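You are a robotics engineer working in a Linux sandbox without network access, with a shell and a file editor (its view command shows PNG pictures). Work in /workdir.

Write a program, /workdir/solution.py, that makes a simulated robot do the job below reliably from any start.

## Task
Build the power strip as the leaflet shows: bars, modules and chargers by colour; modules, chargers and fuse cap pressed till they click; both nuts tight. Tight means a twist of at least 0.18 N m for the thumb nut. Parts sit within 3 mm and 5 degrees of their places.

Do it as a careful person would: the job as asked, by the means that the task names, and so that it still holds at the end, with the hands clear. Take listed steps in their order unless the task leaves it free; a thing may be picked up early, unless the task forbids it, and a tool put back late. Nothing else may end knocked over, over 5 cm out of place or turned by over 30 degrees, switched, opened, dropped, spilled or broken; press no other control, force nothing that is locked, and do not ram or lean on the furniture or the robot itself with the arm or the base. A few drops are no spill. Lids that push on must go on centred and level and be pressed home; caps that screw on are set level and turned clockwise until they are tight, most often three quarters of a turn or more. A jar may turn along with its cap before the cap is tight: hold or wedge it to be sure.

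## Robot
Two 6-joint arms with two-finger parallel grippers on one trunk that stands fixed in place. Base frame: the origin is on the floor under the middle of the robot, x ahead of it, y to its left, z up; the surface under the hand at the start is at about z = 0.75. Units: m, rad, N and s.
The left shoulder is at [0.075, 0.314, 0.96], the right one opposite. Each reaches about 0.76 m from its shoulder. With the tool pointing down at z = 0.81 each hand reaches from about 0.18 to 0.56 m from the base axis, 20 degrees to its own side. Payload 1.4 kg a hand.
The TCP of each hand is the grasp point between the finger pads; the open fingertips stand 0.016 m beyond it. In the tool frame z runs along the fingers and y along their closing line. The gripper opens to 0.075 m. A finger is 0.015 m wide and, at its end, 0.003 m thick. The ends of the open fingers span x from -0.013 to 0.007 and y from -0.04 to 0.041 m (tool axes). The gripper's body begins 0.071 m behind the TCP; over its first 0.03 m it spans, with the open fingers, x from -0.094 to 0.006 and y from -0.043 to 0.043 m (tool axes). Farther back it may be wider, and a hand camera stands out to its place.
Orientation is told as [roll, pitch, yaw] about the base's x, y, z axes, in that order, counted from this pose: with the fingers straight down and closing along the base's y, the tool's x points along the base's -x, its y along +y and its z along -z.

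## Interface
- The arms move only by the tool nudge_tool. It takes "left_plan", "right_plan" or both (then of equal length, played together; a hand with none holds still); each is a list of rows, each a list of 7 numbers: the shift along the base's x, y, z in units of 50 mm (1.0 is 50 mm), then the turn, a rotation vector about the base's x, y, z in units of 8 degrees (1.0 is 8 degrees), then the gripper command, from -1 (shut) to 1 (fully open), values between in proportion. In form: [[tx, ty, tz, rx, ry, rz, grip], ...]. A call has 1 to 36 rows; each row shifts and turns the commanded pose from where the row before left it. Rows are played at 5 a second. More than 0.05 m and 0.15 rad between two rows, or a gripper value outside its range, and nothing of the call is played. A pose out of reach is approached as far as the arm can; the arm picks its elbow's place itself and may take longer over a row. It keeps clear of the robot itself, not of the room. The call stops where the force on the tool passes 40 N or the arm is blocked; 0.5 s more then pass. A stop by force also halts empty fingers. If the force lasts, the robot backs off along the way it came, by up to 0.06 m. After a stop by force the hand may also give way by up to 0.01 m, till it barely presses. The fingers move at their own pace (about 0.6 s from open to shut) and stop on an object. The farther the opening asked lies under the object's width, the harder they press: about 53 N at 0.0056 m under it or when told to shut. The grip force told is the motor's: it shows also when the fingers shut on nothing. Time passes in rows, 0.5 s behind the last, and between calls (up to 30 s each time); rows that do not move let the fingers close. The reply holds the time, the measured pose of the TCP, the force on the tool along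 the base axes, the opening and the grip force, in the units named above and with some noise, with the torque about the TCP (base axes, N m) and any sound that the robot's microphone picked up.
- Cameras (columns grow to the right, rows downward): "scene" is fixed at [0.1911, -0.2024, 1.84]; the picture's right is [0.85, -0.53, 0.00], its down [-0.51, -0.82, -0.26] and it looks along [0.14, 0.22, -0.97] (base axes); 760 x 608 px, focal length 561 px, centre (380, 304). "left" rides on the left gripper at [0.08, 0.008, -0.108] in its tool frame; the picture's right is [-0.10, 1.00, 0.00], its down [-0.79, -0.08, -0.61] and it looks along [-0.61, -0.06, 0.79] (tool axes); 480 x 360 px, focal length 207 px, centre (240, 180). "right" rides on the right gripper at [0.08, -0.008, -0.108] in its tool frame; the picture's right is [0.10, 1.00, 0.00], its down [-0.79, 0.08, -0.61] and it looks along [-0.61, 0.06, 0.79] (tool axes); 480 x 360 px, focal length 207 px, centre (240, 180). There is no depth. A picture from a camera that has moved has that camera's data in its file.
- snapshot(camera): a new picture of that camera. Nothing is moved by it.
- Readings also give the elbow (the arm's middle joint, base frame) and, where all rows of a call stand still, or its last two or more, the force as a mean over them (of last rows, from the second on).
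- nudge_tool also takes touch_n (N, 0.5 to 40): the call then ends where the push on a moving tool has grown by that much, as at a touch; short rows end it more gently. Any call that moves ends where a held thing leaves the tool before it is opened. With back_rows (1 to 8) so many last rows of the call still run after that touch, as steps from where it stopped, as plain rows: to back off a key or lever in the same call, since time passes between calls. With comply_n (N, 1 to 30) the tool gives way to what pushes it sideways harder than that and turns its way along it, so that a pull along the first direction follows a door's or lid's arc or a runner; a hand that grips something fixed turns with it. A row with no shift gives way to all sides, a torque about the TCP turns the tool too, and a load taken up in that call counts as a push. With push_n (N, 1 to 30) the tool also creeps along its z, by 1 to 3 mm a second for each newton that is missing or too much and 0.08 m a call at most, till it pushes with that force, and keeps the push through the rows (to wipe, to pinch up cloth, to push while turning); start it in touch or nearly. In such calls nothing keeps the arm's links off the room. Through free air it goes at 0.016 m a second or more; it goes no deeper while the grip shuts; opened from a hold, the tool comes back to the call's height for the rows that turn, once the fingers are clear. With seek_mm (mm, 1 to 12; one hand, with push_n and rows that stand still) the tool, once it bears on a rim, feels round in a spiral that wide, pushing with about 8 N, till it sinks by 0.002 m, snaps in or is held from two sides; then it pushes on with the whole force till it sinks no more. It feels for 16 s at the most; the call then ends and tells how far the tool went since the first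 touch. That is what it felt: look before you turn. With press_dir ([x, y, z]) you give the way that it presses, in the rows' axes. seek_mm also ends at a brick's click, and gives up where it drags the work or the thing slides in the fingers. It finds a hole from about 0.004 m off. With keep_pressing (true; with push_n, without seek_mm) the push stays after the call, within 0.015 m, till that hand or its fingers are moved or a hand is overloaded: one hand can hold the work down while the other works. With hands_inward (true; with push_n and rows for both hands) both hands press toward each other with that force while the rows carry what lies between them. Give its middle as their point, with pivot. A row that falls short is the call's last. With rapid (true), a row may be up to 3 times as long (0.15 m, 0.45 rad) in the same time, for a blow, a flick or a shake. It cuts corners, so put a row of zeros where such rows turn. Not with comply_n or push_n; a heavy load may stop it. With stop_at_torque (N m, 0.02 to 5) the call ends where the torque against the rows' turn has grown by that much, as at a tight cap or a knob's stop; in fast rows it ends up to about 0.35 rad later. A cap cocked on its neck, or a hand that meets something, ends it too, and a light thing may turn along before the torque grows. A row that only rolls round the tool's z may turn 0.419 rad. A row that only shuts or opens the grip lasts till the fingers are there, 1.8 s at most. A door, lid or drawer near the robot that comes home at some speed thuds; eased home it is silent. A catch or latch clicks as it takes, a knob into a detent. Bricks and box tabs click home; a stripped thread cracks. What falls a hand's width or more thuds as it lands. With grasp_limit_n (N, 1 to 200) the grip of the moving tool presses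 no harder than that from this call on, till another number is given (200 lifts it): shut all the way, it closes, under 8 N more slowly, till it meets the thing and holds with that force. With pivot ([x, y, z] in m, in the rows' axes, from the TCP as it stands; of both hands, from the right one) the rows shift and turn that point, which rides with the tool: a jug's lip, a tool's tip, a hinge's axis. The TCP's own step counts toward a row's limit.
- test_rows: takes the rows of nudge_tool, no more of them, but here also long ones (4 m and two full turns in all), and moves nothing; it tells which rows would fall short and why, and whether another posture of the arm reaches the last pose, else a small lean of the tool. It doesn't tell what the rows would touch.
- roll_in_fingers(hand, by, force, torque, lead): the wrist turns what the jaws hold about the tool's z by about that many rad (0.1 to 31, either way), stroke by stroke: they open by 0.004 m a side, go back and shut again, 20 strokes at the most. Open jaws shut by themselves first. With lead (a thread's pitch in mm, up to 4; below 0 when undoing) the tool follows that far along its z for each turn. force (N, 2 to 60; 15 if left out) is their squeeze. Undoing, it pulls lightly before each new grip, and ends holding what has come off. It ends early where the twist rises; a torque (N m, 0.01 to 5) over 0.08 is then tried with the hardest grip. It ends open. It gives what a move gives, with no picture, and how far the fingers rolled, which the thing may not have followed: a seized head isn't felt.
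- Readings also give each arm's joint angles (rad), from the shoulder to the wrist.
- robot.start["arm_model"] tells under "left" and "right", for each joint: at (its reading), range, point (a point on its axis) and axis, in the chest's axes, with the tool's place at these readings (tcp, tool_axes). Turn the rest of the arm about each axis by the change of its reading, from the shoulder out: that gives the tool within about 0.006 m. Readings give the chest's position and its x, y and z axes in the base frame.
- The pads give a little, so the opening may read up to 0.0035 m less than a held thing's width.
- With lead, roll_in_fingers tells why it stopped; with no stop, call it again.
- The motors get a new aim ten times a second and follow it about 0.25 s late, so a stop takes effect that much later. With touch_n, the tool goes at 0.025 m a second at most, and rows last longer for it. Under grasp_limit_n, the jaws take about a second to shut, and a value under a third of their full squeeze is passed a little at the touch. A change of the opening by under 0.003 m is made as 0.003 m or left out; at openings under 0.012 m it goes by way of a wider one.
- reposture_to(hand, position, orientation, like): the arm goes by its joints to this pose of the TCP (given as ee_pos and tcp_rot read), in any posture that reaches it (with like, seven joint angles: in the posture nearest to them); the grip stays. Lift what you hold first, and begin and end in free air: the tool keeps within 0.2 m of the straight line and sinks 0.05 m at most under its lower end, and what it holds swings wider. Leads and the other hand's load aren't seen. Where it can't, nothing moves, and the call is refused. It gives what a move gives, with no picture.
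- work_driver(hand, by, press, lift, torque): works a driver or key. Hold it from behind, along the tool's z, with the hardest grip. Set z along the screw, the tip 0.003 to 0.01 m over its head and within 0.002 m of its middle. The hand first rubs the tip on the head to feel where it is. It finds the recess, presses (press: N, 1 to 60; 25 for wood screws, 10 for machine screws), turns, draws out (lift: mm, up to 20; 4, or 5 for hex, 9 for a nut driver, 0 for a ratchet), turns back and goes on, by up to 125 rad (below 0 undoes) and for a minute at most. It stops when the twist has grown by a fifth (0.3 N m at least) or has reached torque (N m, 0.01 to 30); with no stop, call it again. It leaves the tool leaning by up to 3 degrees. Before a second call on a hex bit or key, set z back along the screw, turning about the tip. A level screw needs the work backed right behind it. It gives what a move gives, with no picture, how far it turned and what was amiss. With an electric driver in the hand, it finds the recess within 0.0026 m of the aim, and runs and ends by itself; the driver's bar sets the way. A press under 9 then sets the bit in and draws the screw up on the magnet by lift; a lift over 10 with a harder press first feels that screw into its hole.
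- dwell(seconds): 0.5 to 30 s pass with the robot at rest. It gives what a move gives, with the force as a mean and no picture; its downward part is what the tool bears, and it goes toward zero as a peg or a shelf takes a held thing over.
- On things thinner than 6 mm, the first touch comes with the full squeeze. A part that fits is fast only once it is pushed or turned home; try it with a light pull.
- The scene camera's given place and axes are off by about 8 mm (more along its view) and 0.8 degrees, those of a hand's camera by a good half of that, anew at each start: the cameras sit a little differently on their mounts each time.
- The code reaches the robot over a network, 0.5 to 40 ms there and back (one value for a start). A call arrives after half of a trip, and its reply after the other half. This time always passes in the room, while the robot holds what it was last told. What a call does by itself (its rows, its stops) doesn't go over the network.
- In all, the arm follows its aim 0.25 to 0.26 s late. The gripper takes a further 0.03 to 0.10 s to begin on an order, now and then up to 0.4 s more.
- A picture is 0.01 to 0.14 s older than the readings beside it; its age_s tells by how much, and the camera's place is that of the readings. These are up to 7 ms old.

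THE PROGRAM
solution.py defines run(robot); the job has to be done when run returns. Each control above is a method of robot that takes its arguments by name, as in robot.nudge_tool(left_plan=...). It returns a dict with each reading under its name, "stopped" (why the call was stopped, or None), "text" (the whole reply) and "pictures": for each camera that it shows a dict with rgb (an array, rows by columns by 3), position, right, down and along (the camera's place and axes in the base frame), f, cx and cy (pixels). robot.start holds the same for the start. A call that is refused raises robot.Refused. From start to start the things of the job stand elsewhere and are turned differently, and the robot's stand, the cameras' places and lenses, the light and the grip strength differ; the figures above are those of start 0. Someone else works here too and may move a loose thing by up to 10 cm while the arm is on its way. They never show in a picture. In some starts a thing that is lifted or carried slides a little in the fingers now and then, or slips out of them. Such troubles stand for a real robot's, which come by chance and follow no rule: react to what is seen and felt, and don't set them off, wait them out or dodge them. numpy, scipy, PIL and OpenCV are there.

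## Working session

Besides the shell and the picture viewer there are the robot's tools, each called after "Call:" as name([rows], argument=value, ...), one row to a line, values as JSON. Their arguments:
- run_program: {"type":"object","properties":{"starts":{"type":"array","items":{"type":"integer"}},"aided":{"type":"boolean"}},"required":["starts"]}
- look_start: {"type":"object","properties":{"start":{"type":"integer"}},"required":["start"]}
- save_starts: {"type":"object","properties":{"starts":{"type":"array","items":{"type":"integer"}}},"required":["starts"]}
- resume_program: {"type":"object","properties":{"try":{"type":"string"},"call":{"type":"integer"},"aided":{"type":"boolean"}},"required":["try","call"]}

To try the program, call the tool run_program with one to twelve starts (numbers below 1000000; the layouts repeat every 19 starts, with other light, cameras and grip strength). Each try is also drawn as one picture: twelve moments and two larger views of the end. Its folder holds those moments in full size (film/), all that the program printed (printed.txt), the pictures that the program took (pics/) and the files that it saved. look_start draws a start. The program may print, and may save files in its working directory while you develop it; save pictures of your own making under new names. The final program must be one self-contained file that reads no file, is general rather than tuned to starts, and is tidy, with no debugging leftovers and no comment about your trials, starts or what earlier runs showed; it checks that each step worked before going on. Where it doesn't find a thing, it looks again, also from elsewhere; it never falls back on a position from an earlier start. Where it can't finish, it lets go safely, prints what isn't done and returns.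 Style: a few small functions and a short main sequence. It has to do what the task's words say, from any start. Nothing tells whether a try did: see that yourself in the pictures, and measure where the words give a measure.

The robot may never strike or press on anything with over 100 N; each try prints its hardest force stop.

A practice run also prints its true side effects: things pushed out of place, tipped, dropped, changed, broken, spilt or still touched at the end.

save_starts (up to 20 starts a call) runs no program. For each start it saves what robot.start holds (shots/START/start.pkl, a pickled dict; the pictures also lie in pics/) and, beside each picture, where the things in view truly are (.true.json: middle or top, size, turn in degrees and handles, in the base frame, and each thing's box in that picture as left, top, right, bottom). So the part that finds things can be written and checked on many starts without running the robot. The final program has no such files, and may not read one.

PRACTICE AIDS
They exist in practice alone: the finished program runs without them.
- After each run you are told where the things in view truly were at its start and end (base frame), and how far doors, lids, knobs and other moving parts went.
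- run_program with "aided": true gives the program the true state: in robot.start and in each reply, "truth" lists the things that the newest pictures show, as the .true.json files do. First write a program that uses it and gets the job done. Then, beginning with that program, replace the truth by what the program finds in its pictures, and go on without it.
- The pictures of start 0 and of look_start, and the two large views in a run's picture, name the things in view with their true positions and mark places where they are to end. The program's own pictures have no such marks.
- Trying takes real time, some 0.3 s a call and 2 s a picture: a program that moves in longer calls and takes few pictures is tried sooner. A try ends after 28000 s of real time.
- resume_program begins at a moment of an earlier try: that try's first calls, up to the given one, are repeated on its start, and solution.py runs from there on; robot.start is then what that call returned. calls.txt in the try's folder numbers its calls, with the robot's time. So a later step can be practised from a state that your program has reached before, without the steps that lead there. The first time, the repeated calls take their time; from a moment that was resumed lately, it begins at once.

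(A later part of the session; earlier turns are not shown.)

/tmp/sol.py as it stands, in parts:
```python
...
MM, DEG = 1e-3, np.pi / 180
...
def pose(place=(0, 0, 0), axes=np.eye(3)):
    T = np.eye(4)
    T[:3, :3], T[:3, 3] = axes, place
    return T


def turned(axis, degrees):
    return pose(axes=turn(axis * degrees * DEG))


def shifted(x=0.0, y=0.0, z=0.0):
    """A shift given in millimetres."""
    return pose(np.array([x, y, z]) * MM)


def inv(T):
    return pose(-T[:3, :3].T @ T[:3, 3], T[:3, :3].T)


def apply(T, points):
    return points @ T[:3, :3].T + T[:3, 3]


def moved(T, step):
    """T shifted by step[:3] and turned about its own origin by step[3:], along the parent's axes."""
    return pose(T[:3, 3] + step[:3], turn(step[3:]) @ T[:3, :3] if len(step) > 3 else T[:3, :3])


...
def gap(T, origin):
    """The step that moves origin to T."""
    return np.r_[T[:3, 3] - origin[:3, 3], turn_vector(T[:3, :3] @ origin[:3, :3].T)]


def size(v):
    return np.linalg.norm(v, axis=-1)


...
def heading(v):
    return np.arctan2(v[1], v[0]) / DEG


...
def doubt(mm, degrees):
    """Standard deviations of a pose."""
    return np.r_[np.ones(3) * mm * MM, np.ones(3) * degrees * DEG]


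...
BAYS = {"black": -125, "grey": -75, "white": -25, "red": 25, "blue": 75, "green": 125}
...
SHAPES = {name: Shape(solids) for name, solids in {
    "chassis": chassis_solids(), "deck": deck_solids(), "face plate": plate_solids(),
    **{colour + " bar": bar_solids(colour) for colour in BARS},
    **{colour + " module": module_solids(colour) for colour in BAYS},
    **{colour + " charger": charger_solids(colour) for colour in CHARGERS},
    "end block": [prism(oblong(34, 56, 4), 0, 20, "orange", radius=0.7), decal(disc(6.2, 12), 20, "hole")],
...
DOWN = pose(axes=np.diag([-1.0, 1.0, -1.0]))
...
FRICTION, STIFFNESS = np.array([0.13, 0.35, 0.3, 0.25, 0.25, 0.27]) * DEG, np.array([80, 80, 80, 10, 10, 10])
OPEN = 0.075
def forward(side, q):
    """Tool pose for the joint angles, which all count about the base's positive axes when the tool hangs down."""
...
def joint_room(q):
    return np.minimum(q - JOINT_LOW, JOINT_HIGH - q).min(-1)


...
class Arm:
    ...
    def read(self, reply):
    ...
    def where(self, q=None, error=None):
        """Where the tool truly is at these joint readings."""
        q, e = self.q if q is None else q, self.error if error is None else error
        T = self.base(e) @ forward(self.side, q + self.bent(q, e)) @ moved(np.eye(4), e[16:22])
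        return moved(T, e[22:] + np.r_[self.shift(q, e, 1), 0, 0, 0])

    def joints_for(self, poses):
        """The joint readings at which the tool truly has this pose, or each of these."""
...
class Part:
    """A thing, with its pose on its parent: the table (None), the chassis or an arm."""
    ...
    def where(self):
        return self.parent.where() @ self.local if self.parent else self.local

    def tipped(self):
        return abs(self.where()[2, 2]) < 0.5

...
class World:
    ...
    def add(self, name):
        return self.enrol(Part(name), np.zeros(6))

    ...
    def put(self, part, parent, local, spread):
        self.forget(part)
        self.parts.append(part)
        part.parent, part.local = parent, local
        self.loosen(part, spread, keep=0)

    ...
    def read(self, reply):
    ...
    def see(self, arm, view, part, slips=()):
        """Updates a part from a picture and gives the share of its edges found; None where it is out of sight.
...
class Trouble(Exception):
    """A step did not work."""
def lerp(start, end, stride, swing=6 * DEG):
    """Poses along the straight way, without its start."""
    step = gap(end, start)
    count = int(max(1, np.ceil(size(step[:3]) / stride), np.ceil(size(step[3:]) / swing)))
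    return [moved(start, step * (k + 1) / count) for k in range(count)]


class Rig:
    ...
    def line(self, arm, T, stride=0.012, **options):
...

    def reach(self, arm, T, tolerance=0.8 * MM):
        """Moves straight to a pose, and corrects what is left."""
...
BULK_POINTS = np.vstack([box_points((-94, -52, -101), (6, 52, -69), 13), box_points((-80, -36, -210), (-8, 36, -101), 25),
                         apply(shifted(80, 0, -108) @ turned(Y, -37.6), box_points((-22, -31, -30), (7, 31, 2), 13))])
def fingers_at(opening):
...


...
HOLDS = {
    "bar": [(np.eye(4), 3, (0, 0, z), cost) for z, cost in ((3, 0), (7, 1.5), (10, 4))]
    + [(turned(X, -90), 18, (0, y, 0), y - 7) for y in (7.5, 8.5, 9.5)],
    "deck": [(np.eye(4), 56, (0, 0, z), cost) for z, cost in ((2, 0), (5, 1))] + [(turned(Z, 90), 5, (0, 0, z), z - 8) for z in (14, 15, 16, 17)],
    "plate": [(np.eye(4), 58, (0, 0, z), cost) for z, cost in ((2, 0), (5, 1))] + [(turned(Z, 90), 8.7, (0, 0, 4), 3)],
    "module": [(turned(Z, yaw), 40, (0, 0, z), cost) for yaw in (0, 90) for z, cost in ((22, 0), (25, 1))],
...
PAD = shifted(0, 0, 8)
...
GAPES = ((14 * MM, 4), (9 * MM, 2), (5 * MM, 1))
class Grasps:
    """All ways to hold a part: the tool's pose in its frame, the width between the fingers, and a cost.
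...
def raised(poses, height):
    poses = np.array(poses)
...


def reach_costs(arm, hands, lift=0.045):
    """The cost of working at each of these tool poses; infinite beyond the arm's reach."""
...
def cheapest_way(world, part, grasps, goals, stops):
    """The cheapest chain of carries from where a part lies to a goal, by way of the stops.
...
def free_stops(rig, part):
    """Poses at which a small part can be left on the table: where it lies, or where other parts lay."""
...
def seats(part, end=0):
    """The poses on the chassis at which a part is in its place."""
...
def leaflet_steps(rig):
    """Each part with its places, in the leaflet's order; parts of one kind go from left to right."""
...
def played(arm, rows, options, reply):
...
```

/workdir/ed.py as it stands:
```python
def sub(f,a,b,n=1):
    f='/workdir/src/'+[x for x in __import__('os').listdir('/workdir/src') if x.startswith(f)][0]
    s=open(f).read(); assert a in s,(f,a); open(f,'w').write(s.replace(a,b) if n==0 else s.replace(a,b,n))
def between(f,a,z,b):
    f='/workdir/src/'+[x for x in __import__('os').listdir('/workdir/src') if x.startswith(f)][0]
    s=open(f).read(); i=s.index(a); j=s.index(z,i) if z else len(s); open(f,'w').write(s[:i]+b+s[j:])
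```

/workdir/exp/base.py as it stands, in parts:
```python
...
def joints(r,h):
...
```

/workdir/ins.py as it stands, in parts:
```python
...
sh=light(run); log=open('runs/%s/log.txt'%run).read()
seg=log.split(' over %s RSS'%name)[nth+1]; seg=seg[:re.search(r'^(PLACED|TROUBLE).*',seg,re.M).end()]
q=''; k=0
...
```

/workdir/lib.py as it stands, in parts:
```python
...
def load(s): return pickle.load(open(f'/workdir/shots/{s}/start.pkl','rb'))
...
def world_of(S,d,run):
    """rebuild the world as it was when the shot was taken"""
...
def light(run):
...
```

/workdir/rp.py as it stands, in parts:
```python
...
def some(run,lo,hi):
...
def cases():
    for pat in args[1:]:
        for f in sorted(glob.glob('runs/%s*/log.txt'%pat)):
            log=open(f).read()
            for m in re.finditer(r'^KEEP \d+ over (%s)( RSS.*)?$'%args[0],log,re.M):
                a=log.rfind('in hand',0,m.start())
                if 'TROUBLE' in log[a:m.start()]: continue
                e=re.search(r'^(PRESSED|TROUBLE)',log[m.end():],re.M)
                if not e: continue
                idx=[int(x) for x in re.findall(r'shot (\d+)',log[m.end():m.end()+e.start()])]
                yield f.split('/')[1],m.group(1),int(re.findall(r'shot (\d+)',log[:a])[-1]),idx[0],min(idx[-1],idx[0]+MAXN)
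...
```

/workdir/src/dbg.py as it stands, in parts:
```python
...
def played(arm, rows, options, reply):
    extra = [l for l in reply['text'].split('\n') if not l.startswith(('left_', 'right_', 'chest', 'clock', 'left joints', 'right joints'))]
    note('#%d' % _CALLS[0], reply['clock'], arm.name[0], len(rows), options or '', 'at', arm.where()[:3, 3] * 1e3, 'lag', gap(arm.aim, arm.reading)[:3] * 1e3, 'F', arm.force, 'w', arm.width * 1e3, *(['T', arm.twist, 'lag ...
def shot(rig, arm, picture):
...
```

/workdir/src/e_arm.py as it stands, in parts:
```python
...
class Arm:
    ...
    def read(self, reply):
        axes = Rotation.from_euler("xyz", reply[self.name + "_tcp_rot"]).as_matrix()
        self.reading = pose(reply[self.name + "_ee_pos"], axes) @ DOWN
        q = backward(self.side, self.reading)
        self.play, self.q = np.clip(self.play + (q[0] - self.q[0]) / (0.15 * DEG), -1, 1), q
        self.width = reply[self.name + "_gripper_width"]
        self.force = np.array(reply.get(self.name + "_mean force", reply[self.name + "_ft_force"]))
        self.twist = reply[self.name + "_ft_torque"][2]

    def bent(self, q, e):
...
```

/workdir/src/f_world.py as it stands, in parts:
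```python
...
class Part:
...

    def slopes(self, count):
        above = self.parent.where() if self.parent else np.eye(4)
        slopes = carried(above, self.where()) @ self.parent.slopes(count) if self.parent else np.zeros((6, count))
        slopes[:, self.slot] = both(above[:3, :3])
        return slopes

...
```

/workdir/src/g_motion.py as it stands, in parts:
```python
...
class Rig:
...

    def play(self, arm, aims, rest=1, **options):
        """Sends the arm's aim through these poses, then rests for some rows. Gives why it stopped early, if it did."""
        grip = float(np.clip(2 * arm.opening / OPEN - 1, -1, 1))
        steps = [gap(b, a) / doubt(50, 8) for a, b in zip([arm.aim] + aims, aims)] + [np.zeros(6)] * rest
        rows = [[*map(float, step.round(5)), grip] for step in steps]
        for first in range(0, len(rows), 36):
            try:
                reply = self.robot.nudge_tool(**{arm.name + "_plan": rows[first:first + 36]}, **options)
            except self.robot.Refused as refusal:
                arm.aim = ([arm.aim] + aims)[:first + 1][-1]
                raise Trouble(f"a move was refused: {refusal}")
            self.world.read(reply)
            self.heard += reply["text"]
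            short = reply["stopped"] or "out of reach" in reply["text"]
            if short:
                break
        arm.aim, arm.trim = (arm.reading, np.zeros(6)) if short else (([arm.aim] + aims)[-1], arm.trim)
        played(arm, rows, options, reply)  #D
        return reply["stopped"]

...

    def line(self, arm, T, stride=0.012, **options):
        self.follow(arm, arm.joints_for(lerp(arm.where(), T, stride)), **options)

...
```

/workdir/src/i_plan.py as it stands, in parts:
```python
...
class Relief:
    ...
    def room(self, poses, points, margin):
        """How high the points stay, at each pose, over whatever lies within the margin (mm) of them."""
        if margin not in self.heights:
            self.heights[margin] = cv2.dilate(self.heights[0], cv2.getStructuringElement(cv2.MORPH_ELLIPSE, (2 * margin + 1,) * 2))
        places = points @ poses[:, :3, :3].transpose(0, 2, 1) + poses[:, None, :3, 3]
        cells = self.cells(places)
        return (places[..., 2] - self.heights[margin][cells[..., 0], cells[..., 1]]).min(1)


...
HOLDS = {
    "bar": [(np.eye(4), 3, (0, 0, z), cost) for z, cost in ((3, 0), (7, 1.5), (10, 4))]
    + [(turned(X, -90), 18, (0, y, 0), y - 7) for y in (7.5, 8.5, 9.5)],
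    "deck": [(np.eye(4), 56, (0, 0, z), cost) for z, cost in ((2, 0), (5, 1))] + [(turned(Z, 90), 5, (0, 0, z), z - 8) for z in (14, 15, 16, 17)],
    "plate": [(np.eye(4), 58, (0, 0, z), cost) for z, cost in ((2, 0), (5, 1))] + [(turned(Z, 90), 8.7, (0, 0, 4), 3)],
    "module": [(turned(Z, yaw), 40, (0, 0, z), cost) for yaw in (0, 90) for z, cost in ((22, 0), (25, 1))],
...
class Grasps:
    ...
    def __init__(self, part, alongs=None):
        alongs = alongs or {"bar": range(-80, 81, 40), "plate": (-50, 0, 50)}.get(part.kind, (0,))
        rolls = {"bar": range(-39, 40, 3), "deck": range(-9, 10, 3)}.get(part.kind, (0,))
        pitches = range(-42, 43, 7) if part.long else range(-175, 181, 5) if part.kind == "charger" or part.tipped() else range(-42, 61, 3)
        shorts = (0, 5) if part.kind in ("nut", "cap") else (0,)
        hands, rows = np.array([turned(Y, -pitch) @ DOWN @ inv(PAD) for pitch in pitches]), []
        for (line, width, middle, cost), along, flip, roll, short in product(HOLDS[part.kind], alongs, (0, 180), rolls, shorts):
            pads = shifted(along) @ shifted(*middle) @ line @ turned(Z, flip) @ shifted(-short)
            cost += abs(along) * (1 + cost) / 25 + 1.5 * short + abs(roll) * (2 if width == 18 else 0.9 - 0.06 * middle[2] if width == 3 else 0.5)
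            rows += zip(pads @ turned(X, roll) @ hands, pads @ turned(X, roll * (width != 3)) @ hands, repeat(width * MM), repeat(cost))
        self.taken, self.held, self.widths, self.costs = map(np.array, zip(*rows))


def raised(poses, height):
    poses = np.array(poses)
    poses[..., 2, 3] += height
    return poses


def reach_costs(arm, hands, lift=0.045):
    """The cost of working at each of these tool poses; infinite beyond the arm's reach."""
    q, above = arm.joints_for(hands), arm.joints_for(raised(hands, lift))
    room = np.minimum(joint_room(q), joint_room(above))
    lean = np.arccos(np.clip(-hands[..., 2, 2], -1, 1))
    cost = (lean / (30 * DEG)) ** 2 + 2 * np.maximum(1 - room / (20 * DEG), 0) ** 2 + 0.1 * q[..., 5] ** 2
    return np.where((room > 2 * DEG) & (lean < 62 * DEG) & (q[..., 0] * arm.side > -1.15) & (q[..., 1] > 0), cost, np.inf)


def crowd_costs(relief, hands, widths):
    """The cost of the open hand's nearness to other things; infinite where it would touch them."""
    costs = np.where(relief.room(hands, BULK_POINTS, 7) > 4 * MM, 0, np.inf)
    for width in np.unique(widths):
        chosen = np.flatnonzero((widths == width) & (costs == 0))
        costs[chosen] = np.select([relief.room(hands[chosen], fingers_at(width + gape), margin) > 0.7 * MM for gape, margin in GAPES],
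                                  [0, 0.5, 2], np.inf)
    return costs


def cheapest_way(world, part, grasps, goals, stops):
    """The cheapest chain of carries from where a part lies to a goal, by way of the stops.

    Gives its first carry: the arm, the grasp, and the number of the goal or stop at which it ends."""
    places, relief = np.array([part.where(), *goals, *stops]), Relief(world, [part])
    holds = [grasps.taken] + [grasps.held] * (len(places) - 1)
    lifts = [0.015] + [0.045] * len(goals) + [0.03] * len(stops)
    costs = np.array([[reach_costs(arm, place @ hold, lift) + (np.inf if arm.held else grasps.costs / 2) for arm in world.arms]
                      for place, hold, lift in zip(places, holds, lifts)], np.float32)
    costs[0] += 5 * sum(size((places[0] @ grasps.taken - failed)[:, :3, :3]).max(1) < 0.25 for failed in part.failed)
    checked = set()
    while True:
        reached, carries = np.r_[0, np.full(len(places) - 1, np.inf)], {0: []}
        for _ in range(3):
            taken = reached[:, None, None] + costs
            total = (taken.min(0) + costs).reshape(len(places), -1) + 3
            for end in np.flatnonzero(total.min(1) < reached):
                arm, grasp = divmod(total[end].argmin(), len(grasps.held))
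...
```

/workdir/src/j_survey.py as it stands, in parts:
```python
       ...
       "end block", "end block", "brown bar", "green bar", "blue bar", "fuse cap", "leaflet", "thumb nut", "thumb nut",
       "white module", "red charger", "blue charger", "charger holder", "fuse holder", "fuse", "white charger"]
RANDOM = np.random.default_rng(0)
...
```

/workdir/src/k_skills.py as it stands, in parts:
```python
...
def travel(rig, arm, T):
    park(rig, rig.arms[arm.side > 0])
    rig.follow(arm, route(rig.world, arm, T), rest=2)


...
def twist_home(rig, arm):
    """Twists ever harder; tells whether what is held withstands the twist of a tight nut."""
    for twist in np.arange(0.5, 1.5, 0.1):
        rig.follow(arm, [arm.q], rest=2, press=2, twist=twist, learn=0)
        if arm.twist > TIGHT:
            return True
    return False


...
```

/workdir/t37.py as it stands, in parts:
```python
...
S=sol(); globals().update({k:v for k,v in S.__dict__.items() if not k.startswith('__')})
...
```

```bash
cd /workdir && cat > pl.py <<'E'
# pl.py RUN 'name regex': forces of each press
import sys,re,glob
for f in sorted(glob.glob('runs/%s*/log.txt'%sys.argv[1])):
    log=open(f).read()
    for m in re.finditer(r'^KEEP \d+ over (%s) RSS'%sys.argv[2],log,re.M):
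        seg=log[m.end():]; e=re.search(r'^(PLACED|TROUBLE).*',seg,re.M); seg=seg[:e.end()] if e else seg; out=''
        for l in seg.split('\n'):
            k=re.match(r'#\d+ .* at \[(.*?)\] lag .* F \[(.*?)\]',l)
            if k:
                F=[float(x) for x in k.group(2).split()]
                if F[2]>10: out+=' %.0f'%F[2]+('(%.0f,%.0f)'%tuple(F[:2]) if max(map(abs,F[:2]))>3 else '')+'*'*('snap' in l)+'!'*('stopped' in l)
            if l.startswith('PRESSED'): out+=' h%s |'%l[l.index('[')+1:].split()[2]
        print(f[14:17],m.group(1),out)
E
python3 pl.py 034 'fuse cap|\w+ charger|fuse'; python3 pl.py 034 '\w+ module' | awk '{$2="";$3="";printf "%s", $0}' ; echo; python3 pl.py 032 'fuse cap|\w+ charger'
```

```text
77/ fuse  11 20 28 29 h-0. |
77/ fuse cap  13 20 25!
77/ fuse cap  12 20* h-3.3 |
77/ white charger  11 19* h-0.6 |
77/ red charger  11 20* h1.4 |
77/ blue charger  11 20* h0.2 |
85/ fuse  11 19 29(-4,2) 30 h-0.7 |
85/ fuse cap  14 21 27*!
87/ fuse  16 27 34 34 37 36 h-14.5 | 35!
90/ fuse  11 18 28 29 h-0. |
90/ fuse cap  12* h0.5 |
90/ white charger  11 18* h0.2 |
90/ red charger  18* h0.1 |
90/ blue charger  14 20* h0.5 |
92/ fuse  12 19 30 30 h-5.2 |
92/ fuse cap  14 22 27 33 34 h4.1 | 13 21 27 32 34 h4.4 | 15 22 28 34 34 h4.4 | 14 22 28 32 33 h4. | 14* h-0.1 |
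92/ white charger  12 20* h0.6 |
92/ red charger  11 18* h1. |
92/ blue charger  11 19* h1.7 |
93/ fuse  17 28 30 h-20.6 |
77/   12 20* h0.9 |77/   12 21* h0.5 |77/   13 20* h0.5 |77/   12 20* h1.3 |77/   12 20* h0.7 |77/   12 20* h0.1 |79/   12 19* h0.7 |79/   24* 11 11(2,-4) h-2.5 |85/   13 23* h0.6 |85/   13 20* h-0.1 |85/   13 22* h0.5 |85/   12* h1.5 |85/   13 20* h0.6 |85/   12 20* h0.7 |87/   14 19* h1.4 |87/   12 20* h1.4 |87/   12 21* h0.6 |87/   14* h1.1 |87/   12 21* h0.5 |87/   12 20* h1.1 |90/   12 20* h2.4 |90/   13* h0.6 |90/   13 21* h2.9 |90/   14 21* h1.2 |90/   13 20* h0.3 |90/   13 20* h0.2 |92/   13 22* h0.7 |92/   13 22* h0.2 |92/   15 20* h0.6 |92/   13 21* h1.6 |92/   14 20* h1.2 |92/   12* h-0.1 |93/   12 20* h1.3 |93/   11 21 26 30* h-0.6 |93/   12 20* h1.4 |93/   13 20* h1.3 |93/   14 20* h1.3 |93/   12 19* h0.6 |
```

```bash
cd /workdir && export OMP_NUM_THREADS=1 && cat > t39.py <<'E'
# offset of each part at entry, against its host's own offset from nominal
from t37 import *
import re
np.set_printoptions(precision=1)
R={}
for f in sorted(glob.glob('runs/%s*/log.txt'%sys.argv[1])):
    run=f.split('/')[1]; log=open(f).read(); sh=light(run)
    for m in re.finditer(r'^KEEP \d+ over (fuse cap|\w+ charger|fuse|\w+ module|face plate) RSS',log,re.M):
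        name=m.group(1); seg=log[m.end():]; e=re.search(r'^(PLACED|TROUBLE).*',seg,re.M)
        if not e or 'TROUBLE' in e.group(0): continue
        seg=seg[:e.end()]; pre=seg[:seg.rfind('PRESSED')]
        o=list(re.finditer(r'^  off \[(.*?)\]',pre,re.M))[-1]; off=np.array(o.group(1).split(),float)
        d=sh[int(re.findall(r'shot (\d+)',pre[:o.start()])[-1])]
        L={p['name']:p['local'] for p in d['parts']}; kind=name.split()[-1]; col='black' if 'fuse' in name else name.split()[0]
        mo=lambda c:apply(L[c+' module'],Z*.028)[:2]*1e3-[BAYS[c],0]
        host=apply(L['deck'],np.array([BAYS[col],0,9])*MM)[:2]*1e3-[BAYS[col],0] if kind=='module' else np.mean([mo(c) for c in BAYS],0) if kind=='plate' else mo(col)
        pl=np.array(e.group(0).split('[')[1][:-1].split(),float)
        R.setdefault(kind,[]).append([*off[:2],*host,*pl[:2]])
        if kind!='module': print(run[9:],name,'entry',off[:2],'host',host,'placed',pl[:2],'hops',seg.count('True ['))
for k,v in R.items():
    v=np.array(v); rms=lambda a:np.sqrt((a**2).mean(0)).round(2).tolist()
    print(k,len(v),'entry',rms(v[:,:2]),'entry-host',rms(v[:,:2]-v[:,2:4]),'placed',rms(v[:,4:]),'placed-host',rms(v[:,4:]-v[:,2:4]),'host',rms(v[:,2:4]),'means',v.mean(0))
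E
python3 t39.py 034
```

```text
77 face plate entry [-0.2 -0.2] host [ 0.1 -0.3] placed [ 0.4 -0.3] hops 1
77 fuse entry [ 0.1 -0.4] host [ 0.2 -0.3] placed [-0.3 -1.2] hops 4
77 fuse cap entry [-0.2 -0.8] host [ 0.3 -0.4] placed [ 0.3 -0.6] hops 4
77 white charger entry [ 0.5 -0.6] host [ 0.4 -0.5] placed [ 1.2 -0.4] hops 5
77 red charger entry [ 0.5 -1. ] host [ 0.3 -0.5] placed [-0.9 -1. ] hops 1
77 blue charger entry [-0.1 -0.3] host [ 0.2 -0.4] placed [ 0.6 -0.4] hops 4
85 face plate entry [-0.4 -0.1] host [ 0.  -0.1] placed [0.3 0. ] hops 2
85 fuse entry [-0.7  0.7] host [-0.1 -0.2] placed [-0.3 -0.1] hops 3
87 face plate entry [ 1.  -0.7] host [ 0.1 -0.2] placed [-0.2 -0.6] hops 11
87 fuse entry [ 0.1 -2.2] host [ 0.1 -0.4] placed [-3.7 -2.5] hops 13
90 face plate entry [ 0.  -0.9] host [ 0.2 -0.4] placed [-0.4 -0.6] hops 4
90 fuse entry [ 0.2 -0.9] host [-0.  -0.3] placed [-3.  -3.5] hops 1
90 fuse cap entry [-0.1 -0.4] host [-0.1 -0.3] placed [-0.  -0.8] hops 5
90 white charger entry [ 0.5 -0.5] host [ 0.4 -0.6] placed [-0.6 -0.6] hops 2
90 red charger entry [-1.3 -1.3] host [ 0.3 -0.6] placed [ 0.8 -0.8] hops 1
90 blue charger entry [ 0.1 -0.7] host [-0.  -0.6] placed [ 0.3 -0.8] hops 2
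92 face plate entry [-1.6 -0.6] host [-0.7 -0.4] placed [-0.7 -0.3] hops 5
92 fuse entry [0.1 0.3] host [-0.8 -0.5] placed [-0.5 -0.5] hops 2
92 fuse cap entry [-1.2 -1.2] host [-0.6 -0.5] placed [-0.6 -0.8] hops 8
92 white charger entry [-0.7 -0.9] host [-0.3 -0.5] placed [ 0.6 -1.1] hops 1
92 red charger entry [-1.2 -1.8] host [ 0.1 -0.6] placed [ 0.  -1.5] hops 1
92 blue charger entry [ 0.4 -1.2] host [ 0.2 -0.5] placed [-1.  -1.4] hops 1
93 face plate entry [ 0.2 -0.1] host [-0.2 -0.1] placed [-0.2  0.1] hops 4
93 fuse entry [-0.7  0.4] host [-0.4 -0.1] placed [-2.2 -0.9] hops 2
module 38 entry [0.59, 0.55] entry-host [0.9, 0.5] placed [0.78, 0.52] placed-host [1.05, 0.4] host [0.5, 0.35] means [-0.3 -0.3  0.4 -0.3 -0.3 -0.3]
plate 6 entry [0.8, 0.54] entry-host [0.6, 0.3] placed [0.4, 0.39] placed-host [0.32, 0.21] host [0.32, 0.3] means [-0.2 -0.4 -0.1 -0.3 -0.1 -0.3]
fuse 6 entry [0.42, 1.04] entry-host [0.46, 0.95] placed [2.16, 1.87] placed-host [2.14, 1.64] host [0.38, 0.34] means [-0.1 -0.4 -0.2 -0.3 -1.7 -1.4]
cap 3 entry [0.7, 0.86] entry-host [0.44, 0.45] placed [0.39, 0.74] placed-host [0.04, 0.34] host [0.41, 0.43] means [-0.5 -0.8 -0.1 -0.4 -0.1 -0.7]
charger 9 entry [0.71, 1.02] entry-host [0.7, 0.55] placed [0.75, 0.96] placed-host [0.81, 0.5] host [0.27, 0.56] means [-0.1 -0.9  0.2 -0.5  0.1 -0.9]
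```

```bash
cd /workdir && cat > t40.py <<'E'
# lateral scatter of steps by type
import sys,re,glob,numpy as np
RIM=dict(bar=20,deck=41,module=4,block=36,plate=16,nut=7.6,fuse=16,cap=4,charger=16)
R={}
for f in sorted(glob.glob('runs/%s*/log.txt'%sys.argv[1])):
    log=open(f).read()
    for m in re.finditer(r'^KEEP \d+ over (.*) RSS',log,re.M):
        kind=m.group(1).split()[-1]; seg=log[m.end():]; e=re.search(r'^(PLACED|TROUBLE).*',seg,re.M); seg=seg[:e.end()] if e else seg
        prev=None
        for k,o in enumerate(re.finditer(r'^  off ([-\d.]+) \[(.*?)\] \[(.*?)\] (\w+) \[(.*)\]',seg,re.M)):
            h=float(o.group(1)); off=np.array(o.group(2).split(),float); a=np.array(o.group(3).split(),float)
            if off[2]<RIM[kind]-2 and kind!='bar': continue
            t='hop' if o.group(4)=='True' else 'step%d'%min(k,3) if not prev else 'later'
            prev=prev or t=='hop'
            R.setdefault(t,[]).append([*(off[:2]-a),off[5]*2.4])
for k,v in sorted(R.items()): v=np.array(v); print(k,len(v),'rms',np.sqrt((v**2).mean(0)).round(2),'med',np.median(abs(v),0).round(2),'mean',v.mean(0).round(2))
E
python3 t40.py 034
```

```text
hop 144 rms [1.54 1.62 0.58] med [0.85 0.9  0.24] mean [-0.06 -0.09 -0.01]
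later 170 rms [1.56 1.4  0.48] med [0.9  0.9  0.24] mean [ 0.    0.05 -0.02]
step0 123 rms [1.41 1.58 0.52] med [0.8  0.8  0.24] mean [-0.33 -0.69  0.03]
step1 119 rms [1.09 1.48 0.4 ] med [0.6  0.8  0.24] mean [-0.12 -0.52 -0.04]
step2 105 rms [1.29 1.39 0.43] med [0.5  0.4  0.24] mean [-0.01 -0.03 -0.01]
step3 175 rms [1.4  1.54 0.31] med [0.5  0.6  0.24] mean [ 0.18  0.09 -0.06]
```

```bash
cd /workdir && export OMP_NUM_THREADS=1 && cat > t41.py <<'E'
from t37 import *
from rp import some
import re
S.note=lambda *a:None
for f in sorted(glob.glob('runs/03[24]*/log.txt')):
    run=f.split('/')[1]; log=open(f).read()
    m=re.search(r'^KEEP \d+ over fuse( RSS|$)',log,re.M)
    if not m: continue
    seg=log[m.end():]; e=re.search(r'^(PLACED).*',seg,re.M)
    if not e: continue
    idx=[int(x) for x in re.findall(r'shot (\d+)',seg[:e.start()])]; sh=some(run,idx[0],idx[-1]); out=[]
    for i in idx[:2]+idx[-2:]:
        w,arm,v=world_of(S,sh[i],run); ch=w.parts[0]; p=[p for p in w.parts if p.name=='fuse'][0]
        w.put(p,ch,seats(p)[0],doubt(1,2)); s=w.see(arm,v,p); out.append('%s %s'%(s and round(s,2),(gap(p.local,seats(p)[0])/doubt(1,1))[[0,1,2]].round(1) if s and s>=.5 else ''))
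    print(run,'absent',out[:2],'present',out[2:])
E
python3 t41.py
```

```text
032_start57 absent ['0.4 ', '0.44 '] present ['0.63 [-0.1 -0.4 -0.2]', '0.96 [-0.1  0.   0. ]']
032_start75 absent ['0.37 ', '0.53 [ 0.3 -0.   0.1]'] present ['0.72 [0.6 0.  0.4]', '0.96 [ 0.2 -0.4 -0.1]']
034_start77 absent ['0.2 ', '0.33 '] present ['0.94 [ 0.1 -0.2 -0.1]', '0.42 ']
034_start85 absent ['0.37 ', '0.0 '] present ['0.95 [0.  0.5 0.3]', '0.67 [0.  0.3 0.2]']
034_start87 absent ['0.0 ', '0.65 [ 1.1 -0.1  0.4]'] present ['0.93 [-0.2 -0.6 -0.3]', '0.41 ']
034_start90 absent ['0.16 ', '0.4 '] present ['0.65 [-0.9 -1.2 -0.7]', '0.91 [ 0.  -0.3 -0.2]']
034_start92 absent ['0.38 ', '0.21 '] present ['0.92 [0.  0.2 0.1]', '0.46 ']
034_start93 absent ['0.3 ', '0.38 '] present ['0.69 [-0.6 -0.2 -0.2]', '0.77 [-0.2 -0.2  0.1]']
```

```bash
cd /workdir && export OMP_NUM_THREADS=1 && cat > /tmp/e1.py <<'E'
import sys; sys.path.insert(0,'/workdir')
from ed import *
# arm: wrench and felt aim
sub('e_','''        self.twist = reply[self.name + "_ft_torque"][2]
''','''        self.torque = np.array(reply[self.name + "_ft_torque"])
''')
sub('e_','''    def slopes(self, count):
        slopes, here =''','''    def felt_aim(self):
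        """Where the motors aim, to judge by their effort."""
        return forward(self.side, self.q - self.strain(np.r_[self.force, self.torque]))

    def slopes(self, count):
        slopes, here =''')
sub('k_','arm.twist','arm.torque[2]',0)
sub('dbg',"*(['T', arm.twist, 'lagz', gap(arm.aim, arm.reading)[5] / DEG] if _TW else [])","*(['felt', gap(arm.felt_aim(), arm.aim)] if size(gap(arm.felt_aim(), arm.aim)[:3]) > 0.009 else [])")
between('g_','    def play(','    def line(','''    def send(self, arm, steps, **options):
        grip = float(np.clip(2 * arm.opening / OPEN - 1, -1, 1))
        rows = [[*map(float, (step / doubt(50, 8)).round(5)), grip] for step in steps]
        try:
            reply = self.robot.nudge_tool(**{arm.name + "_plan": rows}, **options)
        except self.robot.Refused as refusal:
            arm.aim = arm.felt_aim()
            raise Trouble(f"a move was refused: {refusal}")
        self.world.read(reply)
        self.heard += reply["text"]
        return reply

    def play(self, arm, aims, rest=1, **options):
        """Sends the arm's aim through these poses, then rests for some rows. Gives why it stopped early, if it did."""
        steps = [gap(b, a) for a, b in zip([arm.aim] + aims, aims)] + [np.zeros(6)] * rest
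        arm.aim = ([arm.aim] + aims)[-1]
        for first in range(0, len(steps), 36):
            reply = self.send(arm, steps[first:first + 36], **options)
            if reply["stopped"] or "out of reach" in reply["text"]:
                self.send(arm, [np.zeros(6)] * 2)
                arm.aim, arm.trim = arm.felt_aim(), np.zeros(6)
                break
        played(arm, steps, options, reply)  #D
        return reply["stopped"]

    def follow(self, arm, joints, rest=1, press=0.0, twist=0.0, learn=0.5, **stop):
        """Moves through these joint angles, aiming ahead by what friction takes, a downward push (N) and a clockwise twist (N m).

        Tells whether it was stopped, which is only to be expected while it pushes."""
        aims, way, strain = [arm.aim], 0, arm.strain(np.r_[-press * Z, -twist * Z])
        for before, q in zip([arm.q, *joints], joints):
            way = np.clip(way + (q - before) / (0.5 * FRICTION), -1, 1)
            aims += lerp(aims[-1], moved(forward(arm.side, q + way * FRICTION + strain), arm.trim), 0.012 if press else 0.049, 0.149)
        stopped = self.play(arm, aims[1:], rest, **stop)
        if stopped and press <= 0:
            raise Trouble("the arm was stopped")
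        arm.trim = np.clip(arm.trim + learn * gap(forward(arm.side, joints[-1]), arm.reading), -doubt(20, 5), doubt(20, 5))
        return bool(stopped)

''')
E
python3 /tmp/e1.py; grep -h "torque grew" runs/034_start9[02]/log.txt | cut -c1-300 | head -3; grep -h -A4 "torque grew" runs/034_start90/log.txt | cut -c1-150 | tail -6
```

```text
#862 1182.6 l 13 {'stop_at_torque': 0.15} at [425.3  94.6 828.2] lag [0. 0. 0.] F [2.  0.9 1.6] w 26.0 stopped in row 3 (left hand): the torque grew by the amount asked; the commanded pose is now the measured one
#1026 1504.6 r 13 {'stop_at_torque': 0.15} at [ 443.  -248.8  828.9] lag [0. 0. 0.] F [1.9 1.6 3.6] w 26.0 stopped in row 3 (right hand): the torque grew by the amount asked; the commanded pose is now the measured one
#1008 1326.9 l 13 {'stop_at_torque': 0.15} at [473.8 218.  830. ] lag [0. 0. 0.] F [-0.5  0.7  0.2] w 25.9 stopped in row 12 (left hand): the torque grew by the amount asked; the commanded pose is now the measured one
--
#1026 1504.6 r 13 {'stop_at_torque': 0.15} at [ 443.  -248.8  828.9] lag [0. 0. 0.] F [1.9 1.6 3.6] w 26.0 stopped in row 3 (right hand): the torque g
#1027 1505.8 r 3  at [ 442.8 -249.1  828.4] lag [-2.2  0.1 -4.3] F [ 1.4 -0.3  4.4] w 26.0
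#1028 1506.9 r 3  at [ 442.9 -249.2  828.4] lag [-2.6 -0.2 -4.8] F [2.  0.6 4.5] w 26.0
#1029 1508.1 r 3  at [ 442.8 -249.4  828.4] lag [-2.6 -0.3 -4.8] F [0.4 0.1 3.1] w 26.0
#1030 1509.2 r 3  at [ 442.8 -249.3  828.5] lag [-2.6 -0.7 -4.9] F [ 0.1 -0.8  1.8] w 26.0
```

```bash
cd /workdir && export OMP_NUM_THREADS=1 && cat > /tmp/e2.py <<'E'
import sys; sys.path.insert(0,'/workdir')
from ed import *
sub('g_','''        played(arm, steps, options, reply)  #D
''','''        played(arm, steps, options, reply)  #D
        other = self.other(arm)
        if "meet the other arm" in reply["text"] and not other.held:
            self.line(other, moved(other.where(), Y * other.side * 0.03))
''')
sub('g_','''    def send(''','''    def other(self, arm):
        return self.arms[arm.side > 0]

    def send(''')
sub('k_','rig.arms[arm.side > 0]','rig.other(arm)',0)
# planner
sub('i_','''        places = points @ poses[:, :3, :3].transpose(0, 2, 1) + poses[:, None, :3, 3]
''','''        if len(poses) > 500:
            return np.concatenate([self.room(half, points, margin) for half in np.array_split(poses, 2)])
        places = points @ poses[:, :3, :3].transpose(0, 2, 1) + poses[:, None, :3, 3]
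''')
sub('i_','((3, 0), (7, 1.5), (10, 4))]','((3, 0), (5, 1), (7, 2.5))]')
sub('i_','''for z, cost in ((2, 0), (5, 1))] + [(turned(Z, 90), 5, (0, 0, z), z - 8) for z in (14, 15, 16, 17)],''','''for z, cost in ((2, 0), (5, 1))]
    + [(turned(Z, 90), 5, (0, y, z), 2 * z - 22 + abs(y) / 20) for y in (-10, 0, 10) for z in (14, 15.5)],''')
between('i_','        alongs = alongs or','def raised(','''        alongs = alongs or {"bar": range(-80, 81, 40), "plate": (-50, 0, 50)}.get(part.kind, (0,))
        rolls = {"bar": range(-10, 11) if part.tipped() else range(-42, 43, 3), "deck": range(-9, 10, 3)}.get(part.kind, (0,))
        pitches = range(-42, 43, 6) if part.long else range(-175, 181, 5) if part.kind == "charger" or part.tipped() else range(-42, 61, 3)
        shorts = (0, 5) if part.kind in ("nut", "cap") else (0,)
        hands, rows = np.array([turned(Y, -pitch) @ DOWN @ inv(PAD) for pitch in pitches]), []
        for (line, width, middle, cost), along, flip, roll, short in product(HOLDS[part.kind], alongs, (0, 180), rolls, shorts):
            pads = shifted(along) @ shifted(*middle) @ line @ turned(Z, flip) @ shifted(-short)
            pinch = shifted(z=(1 - middle[2]) / 2 * (width == 3))
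            taken = pads @ pinch @ turned(X, roll) @ inv(pinch) @ hands
            cost += abs(along) * (1 + cost) / 25 + 1.5 * short + abs(roll) * (3 if width == 18 else 0.5)
            rows += zip(taken, pads @ hands if width == 3 else taken, repeat(width * MM), repeat(cost))
        self.taken, self.held, self.widths, self.costs = map(np.array, zip(*rows))


''')
between('i_','def reach_costs','def cheapest_way','''def reach_costs(arm, hands, lift=0.045):
    """The cost of working at each of these tool poses; infinite beyond the arm's reach."""
    q, above = arm.joints_for(hands), arm.joints_for(raised(hands, lift))
    room = np.minimum(joint_room(q), joint_room(above))
    lean, stretch = np.arccos(np.clip(-hands[..., 2, 2], -1, 1)), np.maximum(45 * DEG - q[..., 2], 0)
    cost = (lean / (30 * DEG)) ** 2 + 2 * np.maximum(1 - room / (20 * DEG), 0) ** 2 + 0.1 * q[..., 5] ** 2 + (stretch / (6 * DEG)) ** 2
    return np.where((room > 2 * DEG) & (lean < 62 * DEG) & (q[..., 0] * arm.side > -1.15) & (q[..., 1] > 0), cost, np.inf)


def crowd_costs(relief, hands, widths):
    """The cost of the open hand's nearness to other things; infinite where it would touch them."""
    costs = np.interp(relief.room(hands, BULK_POINTS, 7), [0, 5 * MM], [15, 0], np.inf)
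    for width in np.unique(widths):
        chosen = np.flatnonzero((widths == width) & np.isfinite(costs))
        costs[chosen] += np.select([relief.room(hands[chosen], fingers_at(width + gape), margin) > 0.7 * MM for gape, margin in GAPES],
                                   [0, 0.5, 2], np.inf)
    return costs


''')
sub('i_','''    costs[0] += 5 * sum(''','''    costs[1:1 + len(goals)] += costs[1:1 + len(goals)] - grasps.costs / 2
    costs[0] += 5 * sum(''')
E
python3 /tmp/e2.py; cat t11.py | head -30; ls /tmp/w_*.pkl
```

```text
from lib import *
import sys,time
S=sol(); globals().update({k:v for k,v in vars(S).items() if not k.startswith('__') and k not in('shot',)})
def replay(run):
    sh=shots(run); s=int(run.split('start')[1])%19
    w=World(load(s)); views=[]
    for d in sh:
        arm=w.arms[d['arm']=='right']
        views.append(View(d['pic'],arm,[(a['reading'],a['q'],a['play'],a['width']) for a in d['arms']]))
    for k,arm in enumerate(w.arms):
        arm.mount,share=fit_mount([(v,v.postures[k][3]) for v in views if v.arm is arm and v.postures[k][3]>.01],sh[0]['arms'][k]['mount'])
    T={}
    for d in sh:
        for t in d['truth']: T[(t['name'],tuple(np.round(t['centre'],2)))]=t
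    return w,views,list(T.values())
def show(im): return (np.clip(im[...,:3]@np.linalg.inv(OPPONENT).T*.85,0,1)*255).astype(np.uint8)[::-1,::-1]
if __name__=='__main__':
  for run in sys.argv[1:]:
    w,views,tr=replay(run)
    print(run,tr[0]['centre'],tr[0]['yaw'])
    for i,v in enumerate(views):
        if i%11 not in(3,4,6,7): continue
        t=time.time(); im=overview(w,[v],TABLE+.006)
        c=likely_poses(im,SHAPES['chassis'],pose([0,0,TABLE]),TABLE+.006,2)
        print(i,[(round(float(a),2),T[:2,3]*1e3,round(turn_vector(T[:3,:3])[2]/DEG)) for a,T in c],round(time.time()-t,1))
/tmp/w_007_start19.pkl
/tmp/w_007_start20.pkl
/tmp/w_007_start22.pkl
/tmp/w_007_start26.pkl
/tmp/w_008_start24.pkl
/tmp/w_008_start25.pkl
/tmp/w_008_start27.pkl
/tmp/w_008_start28.pkl
/tmp/w_008_start29.pkl
/tmp/w_008_start30.pkl
/tmp/w_008_start33.pkl
/tmp/w_008_start36.pkl
/tmp/w_008_start37.pkl
/tmp/w_009_start21.pkl
```

```bash
cd /workdir && export OMP_NUM_THREADS=1 && cat > /tmp/e3.py <<'E'
import sys; sys.path.insert(0,'/workdir')
from ed import *
sub('i_','''    costs[1:1 + len(goals)] += costs[1:1 + len(goals)] - grasps.costs / 2
''','')
between('i_','    lifts = [0.015] +','    costs[0] += 5','''    needs = [(0.015, 1)] + [(0.045, 2)] * len(goals) + [(0.03, 1)] * len(stops)
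    costs = np.array([[weight * reach_costs(arm, place @ hold, lift) + (np.inf if arm.held else grasps.costs / 2) for arm in world.arms]
                      for place, hold, (lift, weight) in zip(places, holds, needs)], np.float32)
''')
E
python3 /tmp/e3.py; cat > t18.py <<'E'
# offline planner over stored worlds: t18.py [layouts] ; env K=regex of names to show always
from t11 import *
import glob,sys,os,re
WAY=[]
S.note=lambda *a:WAY.append(a)
def cw(*a):
    try: return cheapest_way(*a)
    except Trouble: return None
def desc(arm,h):
    q=arm.joints_for(h)/DEG
    return 'ln%d r%d e%d w%d'%(np.arccos(-h[2,2])/DEG,round(np.arcsin(h[2,1])/DEG),q[2],q[5])
def one(f):
    out=[]
    w,views,tr=pickle.load(open(f,'rb')); ch=w.parts[0]; out.append('L%d'%(int(f[-6:-4])%19))
    for p in w.parts: p.__dict__={**Part(p.name).__dict__,**p.__dict__}; p.shape=SHAPES[p.name]
    fh=[p for p in w.parts if p.name=='fuse holder']
    if fh and not [p for p in w.parts if p.name=='fuse']: w.put(w.add('fuse'),None,fh[0].where()@shifted(z=3),doubt(1,1))
    class rig: world=w; chassis=ch; kit=w.parts[1:]; spots=[p.where()[:2,3] for p in w.parts if p.kind in('module','block')]
    for part,Se in leaflet_steps(rig):
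        name=part.name
        t=time.time(); G=Grasps(part); goals=[ch.where()@s for s in Se]
        if re.search(os.environ.get('ONLY','.'),name):
          st=free_stops(rig,part)
          if part.kind=='bar' and part.tipped():
            T=part.where(); G=Grasps(part,[45*np.sign(T[1,0])]); goals=[pose([0.35,-0.06,0.87])@turned(Z,-50)@turned(Y,-45)@turned(Z,90*np.sign(T[1,0])-heading(T[:3,0]))@pose(axes=T[:3,:3])]
          WAY.clear(); way=cw(w,part,G,goals,st); cost=way and WAY[0][2]
          if way:
            pl=[part.where(),*goals,*st]; at=0; s=''
            for a,g,e in WAY[0][3]:
                arm=w.arms[a]; s+=' | %s w%d %s %s -> %s'%(arm.name[0],G.widths[g]*1e3,((G.held[g]@PAD)[:3,3]*1e3).round().astype(int).tolist(),desc(arm,pl[at]@(G.held if at else G.taken)[g]),desc(arm,pl[e]@G.held[g])); at=e
            if cost>8+6*len(WAY[0][3]) or (part.long and cost>7): out.append('  %s %.1f %s'%(name,cost,s))
          else: out.append('  NONE %s %s'%(name,part.where()[:3,3]*1e3))
        part.parent,part.local=ch,Se[0]
    return '\n'.join(out)
from multiprocessing import Pool
fs=[f for f in sorted(glob.glob('/tmp/w_*.pkl')) if len(sys.argv)==1 or str(int(f[-6:-4])%19) in sys.argv]
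for o in Pool(2).imap(one,fs): print(o,flush=True)
E
time python3 t18.py
```

```text
L0
L1
  brown bar 15.3  | l w3 [40, 0, 3] ln28 r15 e40 w-77 -> ln23 r0 e50 w-52
  green bar 21.8  | l w3 [0, 0, 3] ln42 r24 e43 w-76 -> ln35 r0 e44 w-49
  blue bar 14.8  | l w3 [80, 0, 3] ln30 r6 e38 w-83 -> ln29 r0 e46 w-59
  deck 13.9  | r w5 [0, -10, 14] ln35 r0 e43 w-9 -> ln35 r0 e75 w-23
  face plate 7.7  | r w58 [0, 0, 2] ln24 r0 e102 w-107 -> ln24 r0 e42 w-104
L3
  green bar 25.1  | l w18 [45, 8, 0] ln6 r-3 e40 w91 -> ln48 r-48 e132 w80
L7
  green bar 11.3  | l w18 [45, 8, 0] ln0 r0 e75 w-75 -> ln45 r45 e128 w-83
  NONE face plate [212.5  65.4 762.3]
L5
  brown bar 19.7  | l w3 [80, 0, 3] ln34 r18 e42 w-78 -> ln29 r0 e46 w-53
  green bar 26.4  | l w3 [80, 0, 3] ln43 r27 e45 w-80 -> ln35 r0 e44 w-54
  blue bar 19.9  | l w3 [80, 0, 3] ln42 r9 e42 w-80 -> ln41 r0 e40 w-55
  deck 13.8  | r w5 [0, -10, 14] ln35 r0 e55 w0 -> ln35 r0 e90 w-18
  fuse cap 15.8  | l w20 [0, 0, 21] ln57 r0 e39 w6 -> ln56 r0 e108 w1
L6
L8
  green bar 7.2  | l w3 [0, 0, 3] ln24 r3 e44 w-68 -> ln23 r0 e62 w-41
L9
  brown bar 8.3  | l w3 [0, 0, 3] ln10 r-9 e44 w96 -> ln6 r0 e53 w-54
  green bar 13.9  | l w3 [0, 0, 3] ln21 r18 e43 w-80 -> ln12 r0 e53 w-57
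  deck 11.1  | r w5 [0, 0, 14] ln23 r0 e43 w-11 -> ln24 r0 e62 w-35
L10
  green bar 17.1  | l w3 [0, 0, 3] ln24 r24 e41 w-90 -> ln0 r0 e61 w-58
  deck 14.4  | r w5 [0, -10, 14] ln35 r0 e61 w-17 -> ln36 r0 e45 w-38
L11
  brown bar 22.7  | l w3 [0, 0, 5] ln37 r30 e43 w-71 -> ln23 r0 e60 w-46
  green bar 12.7  | l w3 [40, 0, 3] ln21 r12 e43 w-68 -> ln17 r0 e55 w-50
  deck 8.6  | r w56 [0, 0, 2] ln8 r-9 e47 w84 -> ln9 r-9 e59 w50
L14
  green bar 11.9  | l w3 [0, 0, 3] ln27 r12 e45 w-75 -> ln24 r0 e61 w-42
L17
  thumb nut 22.5  | r w26 [2, 5, 15] ln53 r0 e54 w13 -> ln54 r0 e105 w-7 | l w26 [0, 0, 12] ln0 r0 e120 w-10 -> ln0 r0 e89 w0
L18
  brown bar 14.4  | l w3 [0, 0, 3] ln33 r15 e42 w-77 -> ln29 r0 e47 w-52
  green bar 25.3  | l w3 [0, 0, 5] ln44 r27 e38 w-77 -> ln35 r0 e46 w-53
  blue bar 13.1  | l w3 [40, 0, 3] ln19 r-6 e42 w91 -> ln17 r0 e45 w113
  deck 13.3  | r w5 [0, 0, 14] ln35 r0 e45 w-10 -> ln35 r0 e73 w-25
  face plate 7.2  | r w58 [0, 0, 2] ln23 r0 e103 w-106 -> ln24 r0 e44 w-107
L2
real	3m29.546s
user	6m40.011s
sys	0m3.038s
```

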